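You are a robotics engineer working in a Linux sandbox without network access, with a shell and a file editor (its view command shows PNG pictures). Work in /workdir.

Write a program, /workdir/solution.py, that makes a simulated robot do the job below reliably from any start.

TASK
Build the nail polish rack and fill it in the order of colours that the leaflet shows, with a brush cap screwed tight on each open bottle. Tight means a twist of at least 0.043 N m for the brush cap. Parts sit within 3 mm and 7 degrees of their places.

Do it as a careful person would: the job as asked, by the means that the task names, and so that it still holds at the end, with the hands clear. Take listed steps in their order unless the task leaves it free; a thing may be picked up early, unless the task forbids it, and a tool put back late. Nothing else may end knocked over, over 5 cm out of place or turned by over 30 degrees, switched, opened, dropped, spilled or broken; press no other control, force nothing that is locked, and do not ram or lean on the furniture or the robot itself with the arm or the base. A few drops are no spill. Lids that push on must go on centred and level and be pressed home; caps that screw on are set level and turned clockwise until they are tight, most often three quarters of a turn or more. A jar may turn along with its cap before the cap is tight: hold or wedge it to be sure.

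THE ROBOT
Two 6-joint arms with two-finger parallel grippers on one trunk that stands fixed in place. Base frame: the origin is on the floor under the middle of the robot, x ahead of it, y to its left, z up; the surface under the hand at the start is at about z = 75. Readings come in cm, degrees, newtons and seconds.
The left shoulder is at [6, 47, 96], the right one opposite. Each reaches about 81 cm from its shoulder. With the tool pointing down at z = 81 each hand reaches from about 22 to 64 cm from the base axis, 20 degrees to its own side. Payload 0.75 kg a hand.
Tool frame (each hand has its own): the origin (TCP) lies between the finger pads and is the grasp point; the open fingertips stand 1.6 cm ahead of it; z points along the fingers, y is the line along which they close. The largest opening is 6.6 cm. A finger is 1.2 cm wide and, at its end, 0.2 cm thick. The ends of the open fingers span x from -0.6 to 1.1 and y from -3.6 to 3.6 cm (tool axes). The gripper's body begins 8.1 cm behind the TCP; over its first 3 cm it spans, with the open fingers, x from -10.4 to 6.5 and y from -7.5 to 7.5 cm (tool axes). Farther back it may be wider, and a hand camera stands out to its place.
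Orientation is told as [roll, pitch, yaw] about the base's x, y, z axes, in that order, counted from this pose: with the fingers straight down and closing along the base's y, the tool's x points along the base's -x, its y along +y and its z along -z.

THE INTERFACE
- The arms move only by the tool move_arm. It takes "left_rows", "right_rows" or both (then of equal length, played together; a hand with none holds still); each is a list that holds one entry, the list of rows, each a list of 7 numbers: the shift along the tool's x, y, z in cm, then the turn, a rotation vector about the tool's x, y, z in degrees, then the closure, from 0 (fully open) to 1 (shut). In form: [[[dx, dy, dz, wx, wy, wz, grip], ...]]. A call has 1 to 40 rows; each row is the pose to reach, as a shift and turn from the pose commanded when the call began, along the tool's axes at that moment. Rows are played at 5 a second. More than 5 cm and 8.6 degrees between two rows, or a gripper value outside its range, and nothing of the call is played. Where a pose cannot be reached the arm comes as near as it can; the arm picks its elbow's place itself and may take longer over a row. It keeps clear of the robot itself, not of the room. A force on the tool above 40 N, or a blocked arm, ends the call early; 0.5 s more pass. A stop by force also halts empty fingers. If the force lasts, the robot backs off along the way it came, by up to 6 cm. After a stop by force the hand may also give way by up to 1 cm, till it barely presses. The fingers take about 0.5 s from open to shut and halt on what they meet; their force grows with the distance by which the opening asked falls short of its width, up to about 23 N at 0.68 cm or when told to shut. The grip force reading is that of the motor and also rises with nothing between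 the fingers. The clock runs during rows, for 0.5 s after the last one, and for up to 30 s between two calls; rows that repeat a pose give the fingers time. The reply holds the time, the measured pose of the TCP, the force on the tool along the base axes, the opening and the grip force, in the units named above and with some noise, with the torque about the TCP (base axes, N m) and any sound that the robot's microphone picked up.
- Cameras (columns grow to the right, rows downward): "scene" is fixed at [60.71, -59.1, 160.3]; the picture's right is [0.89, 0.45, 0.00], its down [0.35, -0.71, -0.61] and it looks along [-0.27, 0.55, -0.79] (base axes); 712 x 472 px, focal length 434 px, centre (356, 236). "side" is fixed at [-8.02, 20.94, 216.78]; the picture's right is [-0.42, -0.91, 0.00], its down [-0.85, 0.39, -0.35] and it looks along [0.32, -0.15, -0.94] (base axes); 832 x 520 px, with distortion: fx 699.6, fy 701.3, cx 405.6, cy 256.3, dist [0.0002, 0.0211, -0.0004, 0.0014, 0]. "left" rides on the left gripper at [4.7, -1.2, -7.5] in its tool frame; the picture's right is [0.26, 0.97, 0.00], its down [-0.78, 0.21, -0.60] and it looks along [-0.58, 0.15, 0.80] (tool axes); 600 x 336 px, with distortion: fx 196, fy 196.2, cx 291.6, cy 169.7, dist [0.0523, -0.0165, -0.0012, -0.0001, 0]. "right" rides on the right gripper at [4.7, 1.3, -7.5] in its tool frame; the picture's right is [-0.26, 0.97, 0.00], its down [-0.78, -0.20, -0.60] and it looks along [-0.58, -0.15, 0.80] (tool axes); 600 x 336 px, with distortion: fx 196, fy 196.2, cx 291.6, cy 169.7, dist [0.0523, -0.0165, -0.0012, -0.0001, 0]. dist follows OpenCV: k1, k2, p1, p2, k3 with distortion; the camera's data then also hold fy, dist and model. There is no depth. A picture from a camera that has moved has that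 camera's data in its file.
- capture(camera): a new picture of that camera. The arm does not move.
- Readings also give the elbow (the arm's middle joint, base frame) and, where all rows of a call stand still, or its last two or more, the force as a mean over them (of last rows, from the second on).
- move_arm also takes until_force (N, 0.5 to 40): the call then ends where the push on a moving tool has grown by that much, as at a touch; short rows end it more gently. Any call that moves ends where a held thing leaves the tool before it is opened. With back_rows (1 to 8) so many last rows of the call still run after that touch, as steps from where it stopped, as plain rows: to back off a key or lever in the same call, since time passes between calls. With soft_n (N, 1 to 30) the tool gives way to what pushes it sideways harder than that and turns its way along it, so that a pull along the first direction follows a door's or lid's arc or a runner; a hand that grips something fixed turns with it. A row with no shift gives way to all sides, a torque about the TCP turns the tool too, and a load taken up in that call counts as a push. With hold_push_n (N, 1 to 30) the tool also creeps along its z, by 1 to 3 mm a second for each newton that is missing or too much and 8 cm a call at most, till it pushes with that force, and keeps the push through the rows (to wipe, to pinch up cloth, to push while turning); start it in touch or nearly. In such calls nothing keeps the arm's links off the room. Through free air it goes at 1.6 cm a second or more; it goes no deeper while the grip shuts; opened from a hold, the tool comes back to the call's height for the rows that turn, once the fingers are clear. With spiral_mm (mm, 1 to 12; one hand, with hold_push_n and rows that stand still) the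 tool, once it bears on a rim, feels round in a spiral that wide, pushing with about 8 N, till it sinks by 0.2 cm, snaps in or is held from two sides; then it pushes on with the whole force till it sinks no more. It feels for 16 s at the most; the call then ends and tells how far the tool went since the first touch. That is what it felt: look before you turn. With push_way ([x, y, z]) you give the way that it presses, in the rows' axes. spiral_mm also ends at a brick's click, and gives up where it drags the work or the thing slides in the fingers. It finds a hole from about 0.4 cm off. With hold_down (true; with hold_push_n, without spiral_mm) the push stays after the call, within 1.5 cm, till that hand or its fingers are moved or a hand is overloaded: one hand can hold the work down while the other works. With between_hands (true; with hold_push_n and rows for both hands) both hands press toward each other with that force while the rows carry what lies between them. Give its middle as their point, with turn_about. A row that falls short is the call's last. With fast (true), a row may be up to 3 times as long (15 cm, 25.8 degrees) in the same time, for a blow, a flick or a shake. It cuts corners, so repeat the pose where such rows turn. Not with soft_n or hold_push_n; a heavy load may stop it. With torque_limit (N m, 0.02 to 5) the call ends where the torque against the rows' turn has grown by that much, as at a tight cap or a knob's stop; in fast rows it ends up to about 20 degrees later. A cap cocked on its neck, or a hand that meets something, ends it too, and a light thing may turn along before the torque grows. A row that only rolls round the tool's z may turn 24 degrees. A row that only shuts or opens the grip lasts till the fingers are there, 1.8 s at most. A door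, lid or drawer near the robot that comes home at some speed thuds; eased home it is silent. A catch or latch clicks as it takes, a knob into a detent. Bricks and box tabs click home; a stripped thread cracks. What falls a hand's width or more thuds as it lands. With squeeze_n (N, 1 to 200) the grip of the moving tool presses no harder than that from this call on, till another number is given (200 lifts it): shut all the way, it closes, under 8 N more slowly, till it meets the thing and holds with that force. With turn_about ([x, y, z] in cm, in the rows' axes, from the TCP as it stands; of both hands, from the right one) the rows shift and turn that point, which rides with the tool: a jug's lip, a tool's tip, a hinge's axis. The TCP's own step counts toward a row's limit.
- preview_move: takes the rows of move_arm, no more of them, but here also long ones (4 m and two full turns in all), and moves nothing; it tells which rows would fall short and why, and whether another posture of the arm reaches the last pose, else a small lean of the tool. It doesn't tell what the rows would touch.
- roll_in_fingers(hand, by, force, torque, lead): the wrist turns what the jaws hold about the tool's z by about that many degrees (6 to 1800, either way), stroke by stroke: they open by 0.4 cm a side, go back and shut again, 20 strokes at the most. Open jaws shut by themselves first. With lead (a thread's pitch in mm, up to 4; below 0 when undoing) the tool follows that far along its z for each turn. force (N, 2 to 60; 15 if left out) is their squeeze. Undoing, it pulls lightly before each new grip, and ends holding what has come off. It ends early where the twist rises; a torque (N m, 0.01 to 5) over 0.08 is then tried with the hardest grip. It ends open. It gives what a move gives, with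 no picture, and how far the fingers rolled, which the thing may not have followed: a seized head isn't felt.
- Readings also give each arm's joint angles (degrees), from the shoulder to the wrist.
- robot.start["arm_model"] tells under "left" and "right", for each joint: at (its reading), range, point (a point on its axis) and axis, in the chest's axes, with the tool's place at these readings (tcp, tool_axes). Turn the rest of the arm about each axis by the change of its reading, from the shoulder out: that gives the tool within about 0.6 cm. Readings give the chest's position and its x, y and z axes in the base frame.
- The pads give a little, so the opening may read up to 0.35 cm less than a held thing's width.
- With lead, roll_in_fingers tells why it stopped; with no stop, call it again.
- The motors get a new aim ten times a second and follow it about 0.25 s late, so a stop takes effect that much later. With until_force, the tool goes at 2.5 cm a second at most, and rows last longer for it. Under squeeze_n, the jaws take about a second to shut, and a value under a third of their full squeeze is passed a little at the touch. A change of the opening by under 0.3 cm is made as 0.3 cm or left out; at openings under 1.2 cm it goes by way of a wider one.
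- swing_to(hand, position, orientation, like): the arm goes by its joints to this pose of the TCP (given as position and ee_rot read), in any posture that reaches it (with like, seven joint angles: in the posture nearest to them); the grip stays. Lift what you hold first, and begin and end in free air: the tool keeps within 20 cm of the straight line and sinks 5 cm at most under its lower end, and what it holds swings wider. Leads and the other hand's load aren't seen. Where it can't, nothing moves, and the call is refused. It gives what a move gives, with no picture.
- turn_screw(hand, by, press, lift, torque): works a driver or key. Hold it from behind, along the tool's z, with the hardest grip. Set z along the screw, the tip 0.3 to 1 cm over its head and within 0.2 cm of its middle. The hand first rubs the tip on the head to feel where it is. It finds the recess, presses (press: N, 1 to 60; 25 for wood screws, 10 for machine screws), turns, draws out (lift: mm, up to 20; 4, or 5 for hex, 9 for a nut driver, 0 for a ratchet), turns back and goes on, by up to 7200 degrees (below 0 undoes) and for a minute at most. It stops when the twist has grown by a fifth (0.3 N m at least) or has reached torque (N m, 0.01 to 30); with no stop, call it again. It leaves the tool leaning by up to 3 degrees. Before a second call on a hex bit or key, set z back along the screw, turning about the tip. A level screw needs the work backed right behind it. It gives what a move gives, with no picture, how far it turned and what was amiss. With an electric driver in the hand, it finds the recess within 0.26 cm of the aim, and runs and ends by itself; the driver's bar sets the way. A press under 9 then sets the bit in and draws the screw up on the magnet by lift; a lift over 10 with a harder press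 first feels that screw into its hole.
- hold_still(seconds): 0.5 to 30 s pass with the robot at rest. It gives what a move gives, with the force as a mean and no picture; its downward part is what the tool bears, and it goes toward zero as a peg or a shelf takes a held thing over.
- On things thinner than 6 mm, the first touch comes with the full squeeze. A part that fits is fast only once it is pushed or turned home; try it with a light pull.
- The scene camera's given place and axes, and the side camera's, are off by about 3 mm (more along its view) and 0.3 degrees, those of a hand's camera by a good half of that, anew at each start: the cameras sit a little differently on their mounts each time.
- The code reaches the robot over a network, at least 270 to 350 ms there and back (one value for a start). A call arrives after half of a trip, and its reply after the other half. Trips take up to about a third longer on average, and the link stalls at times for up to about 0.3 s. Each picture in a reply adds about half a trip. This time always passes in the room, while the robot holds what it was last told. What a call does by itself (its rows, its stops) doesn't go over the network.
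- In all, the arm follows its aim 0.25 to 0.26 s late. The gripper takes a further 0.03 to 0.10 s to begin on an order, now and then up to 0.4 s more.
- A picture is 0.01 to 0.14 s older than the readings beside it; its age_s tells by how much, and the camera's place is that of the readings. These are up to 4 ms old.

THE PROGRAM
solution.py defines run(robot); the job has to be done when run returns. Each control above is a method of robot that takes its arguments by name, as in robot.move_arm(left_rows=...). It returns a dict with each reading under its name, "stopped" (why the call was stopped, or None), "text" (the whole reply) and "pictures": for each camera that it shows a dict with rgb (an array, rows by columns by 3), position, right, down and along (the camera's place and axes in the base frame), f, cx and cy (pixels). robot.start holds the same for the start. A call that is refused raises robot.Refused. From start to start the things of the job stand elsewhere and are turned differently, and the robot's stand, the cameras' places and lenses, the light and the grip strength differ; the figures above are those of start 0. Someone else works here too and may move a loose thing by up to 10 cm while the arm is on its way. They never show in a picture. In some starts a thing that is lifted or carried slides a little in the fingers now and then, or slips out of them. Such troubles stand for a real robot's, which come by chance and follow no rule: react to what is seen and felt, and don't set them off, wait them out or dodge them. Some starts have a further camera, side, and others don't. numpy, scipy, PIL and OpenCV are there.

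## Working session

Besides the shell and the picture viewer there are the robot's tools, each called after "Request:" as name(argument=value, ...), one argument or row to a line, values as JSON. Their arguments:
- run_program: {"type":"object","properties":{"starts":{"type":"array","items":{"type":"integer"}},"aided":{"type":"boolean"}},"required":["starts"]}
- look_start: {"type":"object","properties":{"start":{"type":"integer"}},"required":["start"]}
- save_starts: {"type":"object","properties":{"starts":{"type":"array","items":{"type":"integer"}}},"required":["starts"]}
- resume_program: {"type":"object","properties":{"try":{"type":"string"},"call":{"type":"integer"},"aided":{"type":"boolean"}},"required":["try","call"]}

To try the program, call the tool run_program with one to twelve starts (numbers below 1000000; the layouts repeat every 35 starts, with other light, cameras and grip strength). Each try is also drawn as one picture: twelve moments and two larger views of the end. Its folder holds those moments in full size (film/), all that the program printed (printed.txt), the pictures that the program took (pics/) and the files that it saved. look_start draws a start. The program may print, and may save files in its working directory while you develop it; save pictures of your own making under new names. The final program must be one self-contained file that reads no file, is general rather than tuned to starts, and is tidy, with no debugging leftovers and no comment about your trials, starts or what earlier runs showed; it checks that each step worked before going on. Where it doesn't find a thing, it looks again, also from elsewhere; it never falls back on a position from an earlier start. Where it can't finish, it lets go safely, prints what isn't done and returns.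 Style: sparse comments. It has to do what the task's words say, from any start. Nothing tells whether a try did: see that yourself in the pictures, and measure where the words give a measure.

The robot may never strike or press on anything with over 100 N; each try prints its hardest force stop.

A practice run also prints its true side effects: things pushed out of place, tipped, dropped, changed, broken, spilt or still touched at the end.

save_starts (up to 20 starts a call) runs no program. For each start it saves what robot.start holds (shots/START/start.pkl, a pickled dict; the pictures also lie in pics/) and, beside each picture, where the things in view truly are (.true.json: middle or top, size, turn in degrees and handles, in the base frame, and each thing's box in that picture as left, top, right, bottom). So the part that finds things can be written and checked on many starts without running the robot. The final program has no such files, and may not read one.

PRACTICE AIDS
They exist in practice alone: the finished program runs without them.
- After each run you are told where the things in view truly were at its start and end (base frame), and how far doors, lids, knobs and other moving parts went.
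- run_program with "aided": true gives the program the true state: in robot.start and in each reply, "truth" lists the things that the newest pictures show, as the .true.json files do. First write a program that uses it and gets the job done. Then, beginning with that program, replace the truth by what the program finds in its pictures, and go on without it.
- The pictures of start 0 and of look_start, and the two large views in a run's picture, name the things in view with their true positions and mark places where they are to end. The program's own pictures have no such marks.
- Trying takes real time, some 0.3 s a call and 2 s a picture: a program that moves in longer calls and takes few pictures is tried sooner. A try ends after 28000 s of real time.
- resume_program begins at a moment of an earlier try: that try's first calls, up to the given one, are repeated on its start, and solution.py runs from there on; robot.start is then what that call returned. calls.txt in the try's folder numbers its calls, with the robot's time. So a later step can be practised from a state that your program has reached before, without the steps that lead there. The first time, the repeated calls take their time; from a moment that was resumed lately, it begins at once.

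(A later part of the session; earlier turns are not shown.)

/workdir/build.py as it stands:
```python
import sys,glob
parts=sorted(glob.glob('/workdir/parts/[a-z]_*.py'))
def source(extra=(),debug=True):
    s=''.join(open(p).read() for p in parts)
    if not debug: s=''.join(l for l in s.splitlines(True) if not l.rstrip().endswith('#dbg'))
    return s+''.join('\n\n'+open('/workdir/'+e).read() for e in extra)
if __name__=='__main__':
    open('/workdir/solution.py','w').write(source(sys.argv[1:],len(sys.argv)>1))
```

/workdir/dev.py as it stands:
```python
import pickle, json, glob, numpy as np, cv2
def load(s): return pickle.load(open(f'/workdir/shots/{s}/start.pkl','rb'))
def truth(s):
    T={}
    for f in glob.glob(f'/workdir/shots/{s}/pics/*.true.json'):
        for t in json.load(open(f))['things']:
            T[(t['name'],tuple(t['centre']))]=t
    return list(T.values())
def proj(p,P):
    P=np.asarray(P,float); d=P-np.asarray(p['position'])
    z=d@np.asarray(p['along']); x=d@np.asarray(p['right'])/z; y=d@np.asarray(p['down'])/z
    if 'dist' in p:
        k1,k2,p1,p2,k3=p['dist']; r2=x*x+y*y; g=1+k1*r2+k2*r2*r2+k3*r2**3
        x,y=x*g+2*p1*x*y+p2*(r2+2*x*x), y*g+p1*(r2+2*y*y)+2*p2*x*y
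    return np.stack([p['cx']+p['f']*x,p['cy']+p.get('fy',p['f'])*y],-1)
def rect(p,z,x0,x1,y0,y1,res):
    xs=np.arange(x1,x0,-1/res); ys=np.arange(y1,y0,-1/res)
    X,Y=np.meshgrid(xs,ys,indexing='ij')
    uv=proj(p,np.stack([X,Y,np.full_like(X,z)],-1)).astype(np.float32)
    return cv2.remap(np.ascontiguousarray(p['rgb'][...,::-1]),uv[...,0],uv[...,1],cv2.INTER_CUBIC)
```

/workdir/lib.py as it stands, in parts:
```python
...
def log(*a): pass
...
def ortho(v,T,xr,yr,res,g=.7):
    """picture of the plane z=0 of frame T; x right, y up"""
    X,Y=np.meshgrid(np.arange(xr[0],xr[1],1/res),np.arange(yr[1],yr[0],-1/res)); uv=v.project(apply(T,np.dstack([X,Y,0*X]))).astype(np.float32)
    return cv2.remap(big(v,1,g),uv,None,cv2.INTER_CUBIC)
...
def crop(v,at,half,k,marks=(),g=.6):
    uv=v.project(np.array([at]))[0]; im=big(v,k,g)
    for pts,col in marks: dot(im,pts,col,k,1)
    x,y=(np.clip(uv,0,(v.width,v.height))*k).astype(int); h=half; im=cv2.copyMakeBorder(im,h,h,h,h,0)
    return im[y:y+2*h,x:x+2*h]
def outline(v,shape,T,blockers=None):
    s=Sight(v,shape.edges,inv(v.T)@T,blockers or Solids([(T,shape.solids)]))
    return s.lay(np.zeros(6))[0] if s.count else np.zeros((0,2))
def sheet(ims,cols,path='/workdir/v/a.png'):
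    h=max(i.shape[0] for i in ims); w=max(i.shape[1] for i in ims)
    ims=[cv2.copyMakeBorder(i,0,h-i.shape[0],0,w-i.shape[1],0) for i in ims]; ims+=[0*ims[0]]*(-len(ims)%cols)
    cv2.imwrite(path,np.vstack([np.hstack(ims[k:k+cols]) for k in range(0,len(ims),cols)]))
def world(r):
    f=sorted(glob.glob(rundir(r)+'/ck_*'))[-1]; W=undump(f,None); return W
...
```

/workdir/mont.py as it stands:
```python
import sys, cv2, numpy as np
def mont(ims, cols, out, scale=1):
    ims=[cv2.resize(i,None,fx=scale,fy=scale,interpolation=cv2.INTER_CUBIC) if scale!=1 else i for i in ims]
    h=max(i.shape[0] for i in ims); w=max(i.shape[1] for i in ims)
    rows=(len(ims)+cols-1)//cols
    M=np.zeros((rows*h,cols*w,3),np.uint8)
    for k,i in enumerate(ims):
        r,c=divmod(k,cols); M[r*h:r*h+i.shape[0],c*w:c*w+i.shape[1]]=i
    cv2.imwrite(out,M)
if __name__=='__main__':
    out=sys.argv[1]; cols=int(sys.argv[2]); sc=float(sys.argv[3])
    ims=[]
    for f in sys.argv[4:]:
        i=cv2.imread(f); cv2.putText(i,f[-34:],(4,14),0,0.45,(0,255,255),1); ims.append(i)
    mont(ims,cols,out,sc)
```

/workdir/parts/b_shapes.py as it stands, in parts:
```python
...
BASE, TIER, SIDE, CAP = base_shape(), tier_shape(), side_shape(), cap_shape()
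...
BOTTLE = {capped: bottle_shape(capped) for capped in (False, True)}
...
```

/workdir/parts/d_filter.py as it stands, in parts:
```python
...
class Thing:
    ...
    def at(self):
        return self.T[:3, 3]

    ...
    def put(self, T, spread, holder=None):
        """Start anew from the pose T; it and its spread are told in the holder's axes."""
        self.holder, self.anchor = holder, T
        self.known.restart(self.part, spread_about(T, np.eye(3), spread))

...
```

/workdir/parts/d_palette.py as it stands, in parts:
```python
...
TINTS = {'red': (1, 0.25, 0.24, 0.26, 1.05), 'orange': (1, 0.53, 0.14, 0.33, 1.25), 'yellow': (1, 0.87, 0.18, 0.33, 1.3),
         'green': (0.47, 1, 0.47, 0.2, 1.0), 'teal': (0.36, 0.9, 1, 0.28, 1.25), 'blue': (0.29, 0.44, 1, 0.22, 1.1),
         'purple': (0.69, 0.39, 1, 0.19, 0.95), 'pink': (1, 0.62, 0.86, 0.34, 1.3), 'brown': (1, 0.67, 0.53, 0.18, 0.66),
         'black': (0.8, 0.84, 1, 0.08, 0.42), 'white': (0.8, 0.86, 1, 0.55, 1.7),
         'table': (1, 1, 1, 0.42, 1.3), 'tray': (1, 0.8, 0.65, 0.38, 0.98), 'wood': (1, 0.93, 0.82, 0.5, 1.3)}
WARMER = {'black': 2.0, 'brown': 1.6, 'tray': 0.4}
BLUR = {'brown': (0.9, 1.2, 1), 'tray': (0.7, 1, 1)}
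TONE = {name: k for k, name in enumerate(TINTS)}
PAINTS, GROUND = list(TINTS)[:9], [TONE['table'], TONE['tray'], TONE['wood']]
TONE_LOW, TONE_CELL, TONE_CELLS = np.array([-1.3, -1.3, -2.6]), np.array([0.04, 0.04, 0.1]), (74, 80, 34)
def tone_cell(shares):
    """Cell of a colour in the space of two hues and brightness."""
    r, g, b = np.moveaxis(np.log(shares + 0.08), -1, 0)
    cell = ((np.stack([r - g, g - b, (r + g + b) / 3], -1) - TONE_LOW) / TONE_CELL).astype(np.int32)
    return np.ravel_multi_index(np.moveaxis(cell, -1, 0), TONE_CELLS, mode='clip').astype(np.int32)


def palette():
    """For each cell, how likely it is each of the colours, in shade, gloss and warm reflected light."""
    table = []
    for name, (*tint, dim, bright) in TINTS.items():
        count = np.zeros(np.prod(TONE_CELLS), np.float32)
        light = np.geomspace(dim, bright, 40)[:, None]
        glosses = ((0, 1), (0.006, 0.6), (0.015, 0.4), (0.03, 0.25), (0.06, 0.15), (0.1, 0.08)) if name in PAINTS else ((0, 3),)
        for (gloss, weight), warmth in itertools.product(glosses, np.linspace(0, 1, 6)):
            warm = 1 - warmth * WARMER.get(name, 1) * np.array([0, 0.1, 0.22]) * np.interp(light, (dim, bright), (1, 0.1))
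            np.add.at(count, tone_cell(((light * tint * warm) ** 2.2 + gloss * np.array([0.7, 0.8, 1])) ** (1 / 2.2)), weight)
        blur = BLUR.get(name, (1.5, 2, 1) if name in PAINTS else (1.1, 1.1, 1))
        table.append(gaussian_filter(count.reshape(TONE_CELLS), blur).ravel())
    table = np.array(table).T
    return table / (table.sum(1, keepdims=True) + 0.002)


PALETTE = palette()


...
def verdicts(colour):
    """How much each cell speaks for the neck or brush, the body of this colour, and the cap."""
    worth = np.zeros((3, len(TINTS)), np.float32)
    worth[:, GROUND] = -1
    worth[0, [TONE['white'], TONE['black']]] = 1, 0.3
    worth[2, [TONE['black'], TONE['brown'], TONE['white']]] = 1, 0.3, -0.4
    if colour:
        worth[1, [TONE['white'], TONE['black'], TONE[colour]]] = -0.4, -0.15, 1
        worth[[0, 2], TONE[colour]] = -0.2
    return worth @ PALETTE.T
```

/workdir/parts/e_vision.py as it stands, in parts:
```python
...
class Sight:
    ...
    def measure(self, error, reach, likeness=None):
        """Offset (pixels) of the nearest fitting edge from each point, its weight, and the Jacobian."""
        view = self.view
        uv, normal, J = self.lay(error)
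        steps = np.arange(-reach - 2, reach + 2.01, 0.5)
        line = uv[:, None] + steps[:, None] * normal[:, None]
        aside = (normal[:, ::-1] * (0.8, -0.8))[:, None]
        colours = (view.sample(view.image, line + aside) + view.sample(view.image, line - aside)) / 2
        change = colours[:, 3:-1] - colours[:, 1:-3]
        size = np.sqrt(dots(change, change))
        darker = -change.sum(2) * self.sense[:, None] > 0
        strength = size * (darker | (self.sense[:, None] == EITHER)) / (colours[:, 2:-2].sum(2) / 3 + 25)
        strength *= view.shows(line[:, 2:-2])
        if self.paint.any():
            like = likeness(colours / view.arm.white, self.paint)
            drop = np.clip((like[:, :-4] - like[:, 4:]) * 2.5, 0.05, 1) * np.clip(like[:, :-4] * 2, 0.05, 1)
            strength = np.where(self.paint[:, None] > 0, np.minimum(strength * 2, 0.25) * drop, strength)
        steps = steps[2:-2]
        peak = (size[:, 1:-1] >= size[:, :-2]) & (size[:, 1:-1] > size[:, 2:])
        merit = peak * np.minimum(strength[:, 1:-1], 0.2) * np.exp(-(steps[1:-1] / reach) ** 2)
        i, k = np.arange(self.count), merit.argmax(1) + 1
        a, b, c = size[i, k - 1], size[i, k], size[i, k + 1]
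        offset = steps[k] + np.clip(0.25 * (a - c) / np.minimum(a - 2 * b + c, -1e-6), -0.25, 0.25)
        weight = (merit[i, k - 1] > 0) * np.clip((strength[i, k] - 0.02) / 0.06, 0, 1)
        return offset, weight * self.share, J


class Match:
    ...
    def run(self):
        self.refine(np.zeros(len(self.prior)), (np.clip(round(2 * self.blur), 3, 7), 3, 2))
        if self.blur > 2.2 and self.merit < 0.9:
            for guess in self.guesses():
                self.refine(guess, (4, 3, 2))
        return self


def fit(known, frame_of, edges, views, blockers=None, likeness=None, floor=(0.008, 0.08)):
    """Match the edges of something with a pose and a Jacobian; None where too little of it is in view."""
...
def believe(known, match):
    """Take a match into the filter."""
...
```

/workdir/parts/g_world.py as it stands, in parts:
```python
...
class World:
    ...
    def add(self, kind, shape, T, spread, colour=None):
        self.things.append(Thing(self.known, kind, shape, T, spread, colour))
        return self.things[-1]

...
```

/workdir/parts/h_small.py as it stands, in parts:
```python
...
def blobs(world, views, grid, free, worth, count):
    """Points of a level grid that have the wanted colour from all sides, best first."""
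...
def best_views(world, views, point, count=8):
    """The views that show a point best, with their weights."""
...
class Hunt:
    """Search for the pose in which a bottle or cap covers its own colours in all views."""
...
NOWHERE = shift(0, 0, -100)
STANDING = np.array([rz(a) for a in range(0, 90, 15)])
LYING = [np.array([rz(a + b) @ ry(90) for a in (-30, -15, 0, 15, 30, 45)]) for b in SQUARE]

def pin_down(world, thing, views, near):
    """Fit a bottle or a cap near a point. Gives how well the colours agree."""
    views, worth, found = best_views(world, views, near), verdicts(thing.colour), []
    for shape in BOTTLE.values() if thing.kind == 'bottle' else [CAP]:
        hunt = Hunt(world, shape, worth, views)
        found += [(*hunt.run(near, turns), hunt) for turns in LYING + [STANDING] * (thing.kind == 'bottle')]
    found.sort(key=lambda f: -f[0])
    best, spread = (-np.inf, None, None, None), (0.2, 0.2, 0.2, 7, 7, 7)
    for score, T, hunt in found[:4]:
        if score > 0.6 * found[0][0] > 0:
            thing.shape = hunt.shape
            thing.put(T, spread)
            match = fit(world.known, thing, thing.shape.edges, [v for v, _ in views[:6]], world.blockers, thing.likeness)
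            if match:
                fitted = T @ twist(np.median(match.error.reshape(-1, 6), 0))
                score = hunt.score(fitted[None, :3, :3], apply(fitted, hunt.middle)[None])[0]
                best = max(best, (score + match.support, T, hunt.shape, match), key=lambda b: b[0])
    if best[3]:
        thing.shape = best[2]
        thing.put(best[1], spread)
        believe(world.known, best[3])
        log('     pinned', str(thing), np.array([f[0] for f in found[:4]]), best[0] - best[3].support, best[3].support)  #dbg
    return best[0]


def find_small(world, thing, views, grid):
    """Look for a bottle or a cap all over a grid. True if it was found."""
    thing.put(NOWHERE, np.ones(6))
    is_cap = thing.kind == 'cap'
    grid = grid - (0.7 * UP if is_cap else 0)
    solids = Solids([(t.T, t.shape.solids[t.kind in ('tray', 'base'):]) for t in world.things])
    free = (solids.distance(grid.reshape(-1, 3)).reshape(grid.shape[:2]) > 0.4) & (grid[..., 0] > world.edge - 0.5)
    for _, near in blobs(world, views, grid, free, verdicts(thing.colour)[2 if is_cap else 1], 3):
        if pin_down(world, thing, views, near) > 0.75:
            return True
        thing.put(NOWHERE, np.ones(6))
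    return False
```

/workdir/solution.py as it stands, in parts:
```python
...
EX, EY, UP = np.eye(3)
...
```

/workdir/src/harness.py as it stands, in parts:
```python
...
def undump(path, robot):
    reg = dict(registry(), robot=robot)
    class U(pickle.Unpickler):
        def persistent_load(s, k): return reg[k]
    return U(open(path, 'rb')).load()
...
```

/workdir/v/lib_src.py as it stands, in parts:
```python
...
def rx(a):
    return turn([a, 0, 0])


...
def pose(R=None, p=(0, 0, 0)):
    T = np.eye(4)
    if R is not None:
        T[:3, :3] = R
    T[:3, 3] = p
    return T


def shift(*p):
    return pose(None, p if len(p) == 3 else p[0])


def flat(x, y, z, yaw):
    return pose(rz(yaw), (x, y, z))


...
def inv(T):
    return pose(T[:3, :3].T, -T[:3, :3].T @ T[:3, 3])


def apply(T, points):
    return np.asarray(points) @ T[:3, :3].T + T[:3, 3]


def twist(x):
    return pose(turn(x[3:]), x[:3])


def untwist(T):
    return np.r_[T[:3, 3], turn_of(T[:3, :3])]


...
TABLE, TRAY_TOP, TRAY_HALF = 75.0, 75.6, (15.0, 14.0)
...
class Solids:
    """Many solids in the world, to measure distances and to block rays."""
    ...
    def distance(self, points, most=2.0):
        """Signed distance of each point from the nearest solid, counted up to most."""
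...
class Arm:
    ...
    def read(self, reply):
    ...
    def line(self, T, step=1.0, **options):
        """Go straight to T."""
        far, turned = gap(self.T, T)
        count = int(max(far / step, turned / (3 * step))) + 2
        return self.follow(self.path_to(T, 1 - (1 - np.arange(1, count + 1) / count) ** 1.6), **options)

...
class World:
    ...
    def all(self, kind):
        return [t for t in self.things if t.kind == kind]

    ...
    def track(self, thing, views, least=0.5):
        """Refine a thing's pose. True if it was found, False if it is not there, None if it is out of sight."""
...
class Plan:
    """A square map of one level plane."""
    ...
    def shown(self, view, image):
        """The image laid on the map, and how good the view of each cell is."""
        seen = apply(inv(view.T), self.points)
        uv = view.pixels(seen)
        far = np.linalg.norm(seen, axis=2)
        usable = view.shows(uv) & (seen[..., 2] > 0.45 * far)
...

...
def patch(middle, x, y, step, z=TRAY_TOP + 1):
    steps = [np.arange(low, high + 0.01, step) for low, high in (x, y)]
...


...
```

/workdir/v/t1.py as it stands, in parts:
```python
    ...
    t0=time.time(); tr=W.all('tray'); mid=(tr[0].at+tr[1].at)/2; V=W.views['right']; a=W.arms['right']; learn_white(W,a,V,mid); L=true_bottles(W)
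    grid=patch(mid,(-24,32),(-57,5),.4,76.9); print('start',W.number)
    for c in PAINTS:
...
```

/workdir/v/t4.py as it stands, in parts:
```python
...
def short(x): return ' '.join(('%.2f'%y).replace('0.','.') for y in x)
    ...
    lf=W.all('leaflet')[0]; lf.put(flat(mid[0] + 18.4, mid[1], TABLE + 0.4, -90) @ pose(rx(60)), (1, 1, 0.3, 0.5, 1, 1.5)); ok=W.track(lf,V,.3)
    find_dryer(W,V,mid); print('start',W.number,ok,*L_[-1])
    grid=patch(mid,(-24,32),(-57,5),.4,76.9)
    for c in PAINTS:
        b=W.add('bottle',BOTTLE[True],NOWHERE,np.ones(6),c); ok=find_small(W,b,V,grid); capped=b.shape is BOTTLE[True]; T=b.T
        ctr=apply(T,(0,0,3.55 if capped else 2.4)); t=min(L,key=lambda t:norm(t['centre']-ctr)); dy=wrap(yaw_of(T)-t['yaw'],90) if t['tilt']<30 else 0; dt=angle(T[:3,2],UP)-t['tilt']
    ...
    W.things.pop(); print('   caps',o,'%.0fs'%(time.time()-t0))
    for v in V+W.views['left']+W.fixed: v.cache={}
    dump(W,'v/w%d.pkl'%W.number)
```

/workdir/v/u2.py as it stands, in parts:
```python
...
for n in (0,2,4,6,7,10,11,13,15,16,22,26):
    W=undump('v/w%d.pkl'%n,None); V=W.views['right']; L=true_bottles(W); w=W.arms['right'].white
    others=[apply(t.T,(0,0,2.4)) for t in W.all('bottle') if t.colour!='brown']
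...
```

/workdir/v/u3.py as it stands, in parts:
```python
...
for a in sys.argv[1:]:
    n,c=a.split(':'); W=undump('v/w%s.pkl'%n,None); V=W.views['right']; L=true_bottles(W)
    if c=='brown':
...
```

View /workdir/v/a.png

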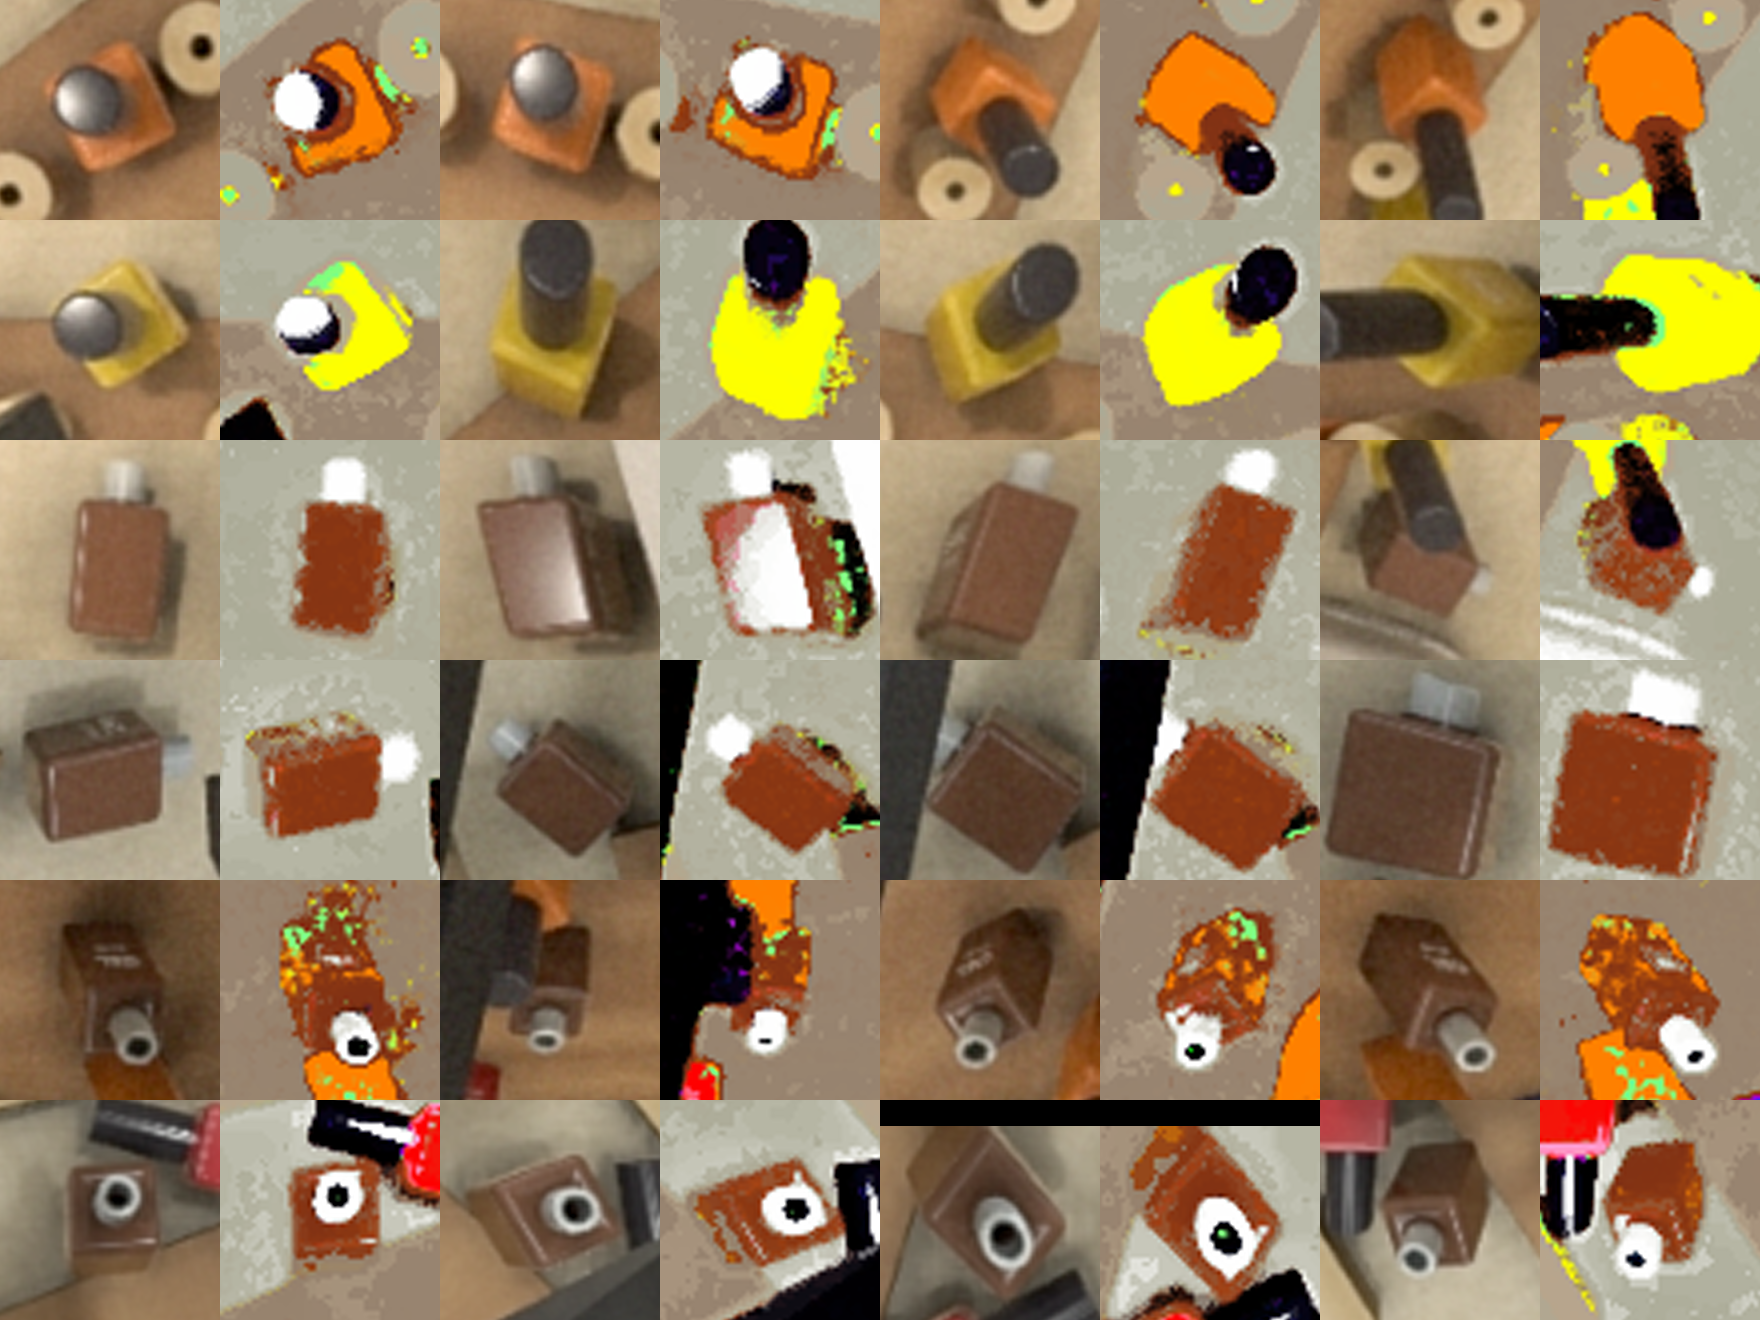

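```bash
cd /workdir && python3 - <<'E'
p='parts/d_palette.py'; s=open(p).read()
old=s[s.index("def palette():"):s.index("PALETTE = palette()")]
new='''def palette():
    """For each cell, how likely it is each of the colours, in shade, gloss and warm reflected light."""
    table = []
    for name, (*tint, dim, bright) in TINTS.items():
        count = np.zeros(np.prod(TONE_CELLS), np.float32)
        light = np.geomspace(dim, bright, 40)[:, None]
        shade = np.interp(light, (dim, bright), (1, 0.1))
        for (gloss, weight), warmth in itertools.product(GLOSSES if name in PAINTS else ((0, 3),), np.linspace(0, 1, 6)):
            warm = 1 - warmth * WARMER.get(name, 1) * np.array([0, 0.1, 0.22]) * shade
            mirrored = gloss * (np.array([0.7, 0.8, 1]) + warmth * shade * (0.4, 0.2, -0.15))
            np.add.at(count, tone_cell(((light * tint * warm) ** 2.2 + mirrored) ** (1 / 2.2)), weight)
        blur = BLUR.get(name, (1.5, 2, 1) if name in PAINTS else (1.1, 1.1, 1))
        table.append(gaussian_filter(count.reshape(TONE_CELLS), blur).ravel())
    table = np.array(table).T
    return table / (table.sum(1, keepdims=True) + 0.002)


'''
s=s.replace(old,new)
s=s.replace("TONE = {name","GLOSSES = (0, 1), (0.006, 0.6), (0.015, 0.4), (0.03, 0.25), (0.06, 0.15), (0.1, 0.08)\nTONE = {name")
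s=s.replace("'brown': (1, 0.67, 0.53, 0.18, 0.66)","'brown': (1, 0.67, 0.53, 0.13, 0.66)")
s=s.replace("'tray': (1, 0.8, 0.65, 0.38, 0.98)","'tray': (1, 0.8, 0.65, 0.42, 0.98)")
s=s.replace("= 1, 0.3, -0.4","= 1, 0.4, 0.1").replace("= -0.4, -0.15, 1","= -0.1, -0.15, 1")
open(p,'w').write(s)
p='parts/e_vision.py'; s=open(p).read()
s=s.replace("""            drop = np.clip((like[:, :-4] - like[:, 4:]) * 2.5, 0.05, 1) * np.clip(like[:, :-4] * 2, 0.05, 1)
""","""            like = np.pad(like, ((0, 0), (2, 2)), 'edge')
            inner, outer = np.maximum(like[:, :-8], like[:, 2:-6]), np.minimum(like[:, 8:], like[:, 6:-2])
            drop = np.clip((inner - outer) * 2.5, 0.05, 1) * np.clip(inner * 2, 0.05, 1)
""")
open(p,'w').write(s)
p='parts/h_small.py'; s=open(p).read()
old=s[s.index("def pin_down("):]
new='''def pin_down(world, thing, views, near):
    """Fit a bottle or a cap near a point. True if both its colours and its edges are there."""
    views, worth, found = best_views(world, views, near), verdicts(thing.colour), []
    for shape in BOTTLE.values() if thing.kind == 'bottle' else [CAP]:
        hunt = Hunt(world, shape, worth, views)
        found += [(*hunt.run(near, turns), hunt) for turns in LYING + [STANDING] * (thing.kind == 'bottle')]
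    found.sort(key=lambda f: -f[0])
    top, _, hunt = found[0]
    thing.shape, spread, tried = hunt.shape, (0.2, 0.2, 0.2, 7, 7, 7), []
    for score, T, _ in [f for f in found if f[2] is hunt and f[0] > 0.6 * top > 0][:3]:
        thing.put(T, spread)
        match = fit(world.known, thing, thing.shape.edges, [v for v, _ in views[:6]], world.blockers, thing.likeness)
        if match:
            fitted = T @ twist(np.median(match.error.reshape(-1, 6), 0))
            tried.append((hunt.score(fitted[None, :3, :3], apply(fitted, hunt.middle)[None])[0], T, match))
    score, T, match = max(tried, key=lambda t: t[0] + t[2].support, default=(0, None, None))
    log('     pinned', str(thing), np.array([f[0] for f in found[:4]]), score, match.support if match else 0.0)  #dbg
    if score < 0.08 or match.support < (0.6 if thing.kind == 'cap' else 0.85 - score * 0.7):
        thing.put(NOWHERE, np.ones(6))
        return False
    thing.put(T, spread)
    believe(world.known, match)
    return True


def find_small(world, things, views, grid):
    """Look all over a grid for a bottle, or for some caps. Gives those that were not found."""
    for thing in things:
        thing.put(NOWHERE, np.ones(6))
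    things, is_cap = list(things), things[0].kind == 'cap'
    grid = grid - (0.7 * UP if is_cap else 0)

    def free(points):
        solids = Solids([(t.T, t.shape.solids[t.kind in ('tray', 'base'):]) for t in world.things])
        return (solids.distance(points.reshape(-1, 3)).reshape(points.shape[:-1]) > 0.4) & (points[..., 0] > world.edge - 0.5)

    for _, near in blobs(world, views, grid, free(grid), verdicts(things[0].colour)[2 if is_cap else 1], 3 * len(things) + 1):
        if things and free(near) and pin_down(world, things[0], views, near):
            things.pop(0)
    return things
'''
s=s.replace(old,new)
open(p,'w').write(s)
s=open('v/t4.py').read()
s=s.replace("ok=find_small(W,b,V,grid); capped","ok=not find_small(W,[b],V,grid); capped")
a=s.index("    o=[]"); b=s.index("    for v in V+W.views")
s=s[:a]+"""    L_.clear(); left=find_small(W,[W.add('cap',CAP,NOWHERE,np.ones(6)) for k in range(4)],V,grid); print('   caps',len(left),[short(l[3:]) for l in L_],'%.0fs'%(time.time()-t0))
"""+s[b:]
s=s.replace("print('start',W.number,ok,*L_[-1])","print('start',W.number)").replace(">.35 or",">.45 or")
open('v/t4.py','w').write(s)
E
(./py v/t4.py 0 2 4 6 7 10 > v/o1.txt 2>&1 & ./py v/t4.py 11 13 15 16 22 26 > v/o2.txt 2>&1; wait); cat v/o1.txt v/o2.txt
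```

```text
start 0
   caps 0 ['.30 .85', '.26 .84', '.26 .89', '.31 .88'] 12s
start 2
   caps 0 ['.30 .86', '.30 .92', '.37 .90', '.35 .85'] 12s
start 4
   caps 0 ['.38 .93', '.37 .88', '.60 .16', '.37 .87', '.30 .91'] 12s
start 6
   caps 0 ['.39 .92', '.34 .96', '.32 .90', '.28 .95'] 11s
start 7
   caps 0 ['.36 .96', '.33 .95', '.42 .95', '.49 .15', '.23 .85'] 11s
start 10
   green True .91 .76 .62 .62 | .86 .69 cap .05 -.03 .04 tilt 0/0 yaw 7
   caps 0 ['.39 .84', '.41 .87', '.32 .90', '.57 .06', '.33 .94'] 13s
start 11
   brown False .20 .15 .01 -.00 | .13 .46 cap -31.17 15.10 -172.75 tilt 0/90 yaw 0
   caps 0 ['.23 .91', '.30 .90', '.30 .89', '.52 .92'] 14s
start 13
   green True 1.05 1.04 .81 .81 | .88 .80 cap .44 -.20 .03 tilt 90/90 yaw 0
   caps 0 ['.37 .88', '.38 .91', '.39 .91', '.23 .87'] 12s
start 15
   caps 0 ['.38 .91', '.35 .87', '.30 .94', '.39 .95'] 11s
start 16
   caps 0 ['.29 .85', '.27 .91', '.28 .89', '.30 .90'] 11s
start 22
   purple True .96 .71 .71 .70 | .95 .86 open -.02 -.08 -.05 tilt 19/20 yaw -5
   brown True .57 .42 .41 .38 | .51 .71 open .08 .20 -.20 tilt 9/18 yaw 0
   caps 0 ['.44 .36', '.44 .88', '.49 .86', '.42 .91', '.44 .94'] 12s
start 26
   orange True 1.15 1.14 .85 .83 | 1.06 .65 cap .08 -.04 -.17 tilt 87/81 yaw 0
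   caps 1 ['.41 .88', '.34 .89', '.16 .25', '.15 .25', '.10 .29', '.27 .95', '.48 .39', '.06 .23', '.46 .39', '.31 .44'] 15s
```

```bash
cd /workdir && cat > v/u4.py <<'E'
from lib import *
import lib
sys.path.insert(0,'v'); from s6 import true_bottles
ims=[]
for a in sys.argv[1:]:
    n,c=a.split(':'); W=undump('v/w%s.pkl'%n,None); V=W.views['right']; tr=W.all('tray'); mid=(tr[0].at+tr[1].at)/2
    keep=list(W.things); W.things=[t for t in W.things if (t.colour!=c and t.kind!='cap')]
    g=patch(mid,(-24,32),(-57,5),.4,76.9-.7*(c=='cap'))
    B=blobs(W,V,g,np.ones(g.shape[:2]),verdicts(None if c=='cap' else c)[2 if c=='cap' else 1],9); print(n,W.edge,[(round(s,2),p[:2].round(1).tolist()) for s,p in B])
    print('  caps',[apply(t.T,(0,0,1.7)).round(1).tolist() for t in keep if t.kind=='cap'])
    P=Plan(mid+(4,-26,0),31,76.5,.07); tot=0; wt=1e-9
    for v in V:
        c_,good=P.shown(v,v.image); good=good**2; tot=tot+c_*good[...,None]; wt=wt+good
    im=np.ascontiguousarray((tot/wt[...,None])[::-1,::-1,::-1].astype(np.uint8))
    px=lambda p:(im.shape[1]-1-int((p[1]-P.points[0,0,1])/.07),im.shape[0]-1-int((p[0]-P.points[0,0,0])/.07))
    for k,(s,p) in enumerate(B): cv2.putText(im,str(k),px(p),0,.6,(0,255,0),2)
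    for t in keep:
        if t.kind=='cap': cv2.line(im,px(apply(t.T,(0,0,3.4))),px(apply(t.T,(0,0,-2.4))),(0,0,255),1); cv2.circle(im,px(apply(t.T,(0,0,-2.4))),3,(0,0,255))
    ims.append(im)
sheet(ims,2)
E
./py v/u4.py 11:brown 26:cap
```

```text
11 28.781251798537582 [(0.5, [66.7, -32.5]), (0.34, [68.7, -33.7]), (0.17, [59.9, -21.7]), (0.14, [48.7, -8.5]), (0.14, [51.1, -10.5])]
  caps [[61.7, 2.8, 75.6], [67.7, -15.5, 75.7], [32.2, -32.2, 75.8], [47.3, -37.1, 75.8]]
26 28.95472744706059 [(0.83, [38.3, -57.1]), (0.79, [56.3, -45.5]), (0.62, [43.5, -20.7]), (0.62, [28.7, -12.3]), (0.6, [63.9, -17.1]), (0.59, [27.5, -14.3]), (0.59, [28.7, -8.3]), (0.55, [26.7, -10.7]), (0.54, [25.1, -8.7])]
  caps [[37.7, -57.3, 75.9], [55.7, -45.8, 76.4], [64.4, -16.2, 75.8], [0.0, 0.0, -98.3]]
```

View /workdir/v/a.png

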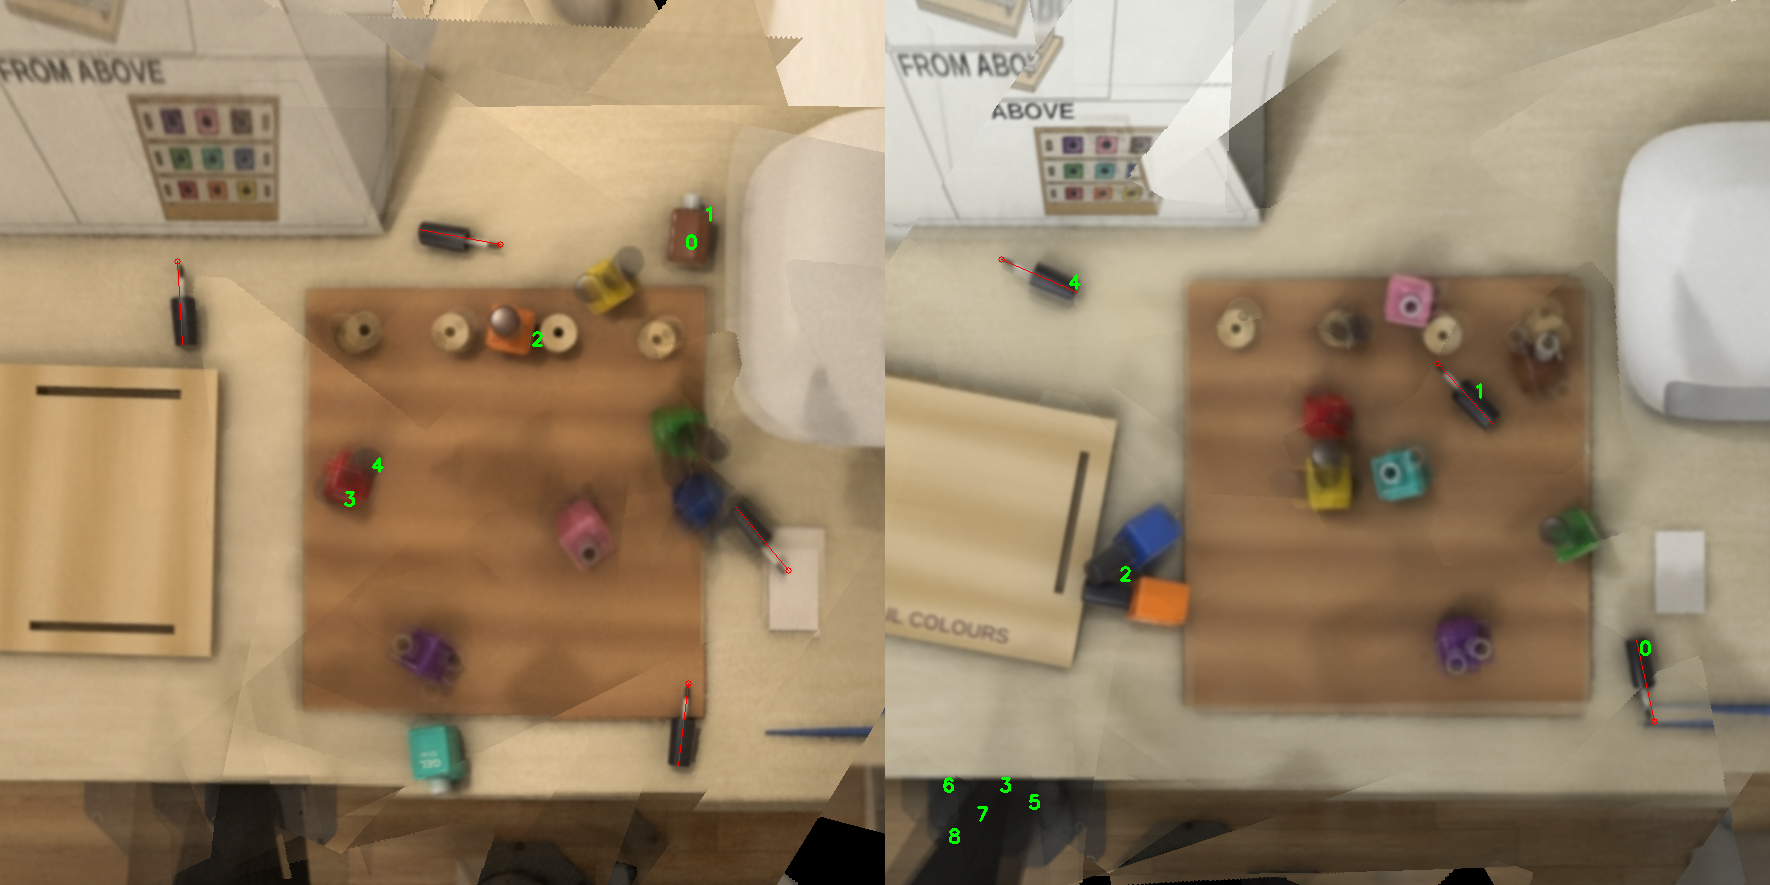

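```bash
cd /workdir && cat > v/u5.py <<'E'
from lib import *
import lib
lib.log=print
W=undump('v/w26.pkl',None); V=W.views['right']; tr=W.all('tray')[1]; T=tr.T@shift(11.3,3.5,3.0); ims=[]
for v,w in best_views(W,V,T[:3,3]+1.7*UP,6): ims.append(crop(v,T[:3,3],130,5,[(outline(v,CAP,T),(0,255,0))],g=.8))
W=undump('v/w11.pkl',None); V=W.views['right']; b=[t for t in W.things if t.colour=='brown'][0]; near=np.array([66.7,-32.5,76.9])
pin_down(W,b,V,near)
h=Hunt(W,BOTTLE[False],verdicts('brown'),best_views(W,V,near)); s,T=h.run(near,LYING[0]); print(s,T); b.shape=BOTTLE[False]; b.put(T,(.2,.2,.2,7,7,7))
for v,w in h.views[:6]:
    m=fit(W.known,b,b.shape.edges,[v],W.blockers,b.likeness); print(w,m and (m.support,m.total))
    ims.append(crop(v,near,130,5,[(outline(v,b.shape,T),(0,255,0))],g=.8))
sheet(ims,6)
E
./py v/u5.py
```

```text
     pinned brown bottle [0.26 0.22 0.21 0.08] 0.11897980603327964 0.6474871060058407
0.26415275149081235 [[ -0.    -0.02   1.    66.13]
 [  0.06   1.     0.02 -33.14]
 [ -1.     0.06  -0.    76.39]
 [  0.     0.     0.     1.  ]]
0.9858891391450116 (np.float64(0.5898716532593169), np.float64(52.411424286389746))
0.8449256583281671 (np.float64(0.7092433012942541), np.float64(63.38855809013937))
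0.8028851511919811 (np.float64(0.4964200515712831), np.float64(65.3168546456364))
0.5950327844257662 (np.float64(0.8305006875667167), np.float64(40.383899052043176))
0.4341675209233197 (np.float64(0.6761462870734556), np.float64(33.17321682875787))
0.38227832969355635 (np.float64(0.6651361764403796), np.float64(37.499385829950384))
```

View /workdir/v/a.png

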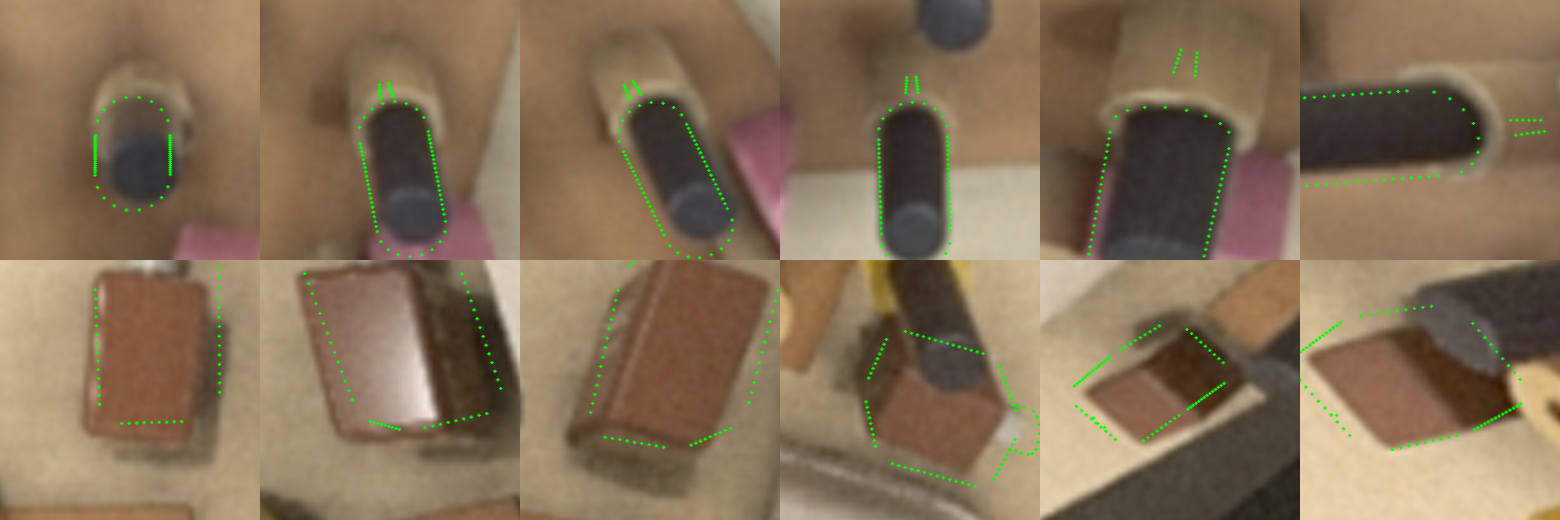

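```bash
cd /workdir && cat > v/u6.py <<'E'
from lib import *
import lib
lib.log=print
W=undump('v/w26.pkl',None); V=W.views['right']; tr=W.all('tray')[1]; T=tr.T@shift(11.3,3.5,2.9); ims=[]
c=W.all('cap')[3]; c.put(T,(.2,.2,.3,3,3,3)); print(W.track(c,[v for v,w in best_views(W,V,T[:3,3]+1.7*UP,8)]), inv(tr.T)@c.T)
for n in (0,6,11,22):
    W=undump('v/w%d.pkl'%n,None); V=W.views['right']; lf=W.all('leaflet')[0]; tr=W.all('tray'); mid=(tr[0].at+tr[1].at)/2
    T0=flat(mid[0] + 18.4, mid[1], TABLE + 0.4, -90) @ pose(rx(60)); lf.put(T0, (1, 1, 0.3, 0.5, 1, 1.5))
    m=fit(W.known,lf,lf.shape.edges,V,W.blockers); print(m.support,m.surprise); believe(W.known,m); print(untwist(inv(T0)@lf.T))
    for v in V[-2:]:
        im=ortho(v,lf.T,(5,16),(0,10),40); grid(im,(5,16),(0,10),40); ims.append(im)
sheet(ims,4)
E
./py v/u6.py
```

```text
      cap b7.0 n283 s0.89 x9 
True [[ 1.    0.   -0.02 11.56]
 [ 0.    1.    0.03  3.4 ]
 [ 0.02 -0.03  1.    2.69]
 [ 0.    0.    0.    1.  ]]
0.8364000299644195 104.45777696560641
[ 0.73  0.2  -0.08  0.35 -0.45  0.24]
0.822108210380943 133.52343175018694
[-0.04 -0.02  0.09 -0.12 -0.73 -0.06]
0.8376503368340156 96.73522993584723
[ 0.37  0.17 -0.06  0.81 -0.79 -0.09]
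0.7760904218105306 61.85226220111046
[-0.03 -0.01 -0.15 -0.58 -0.3  -0.03]
```

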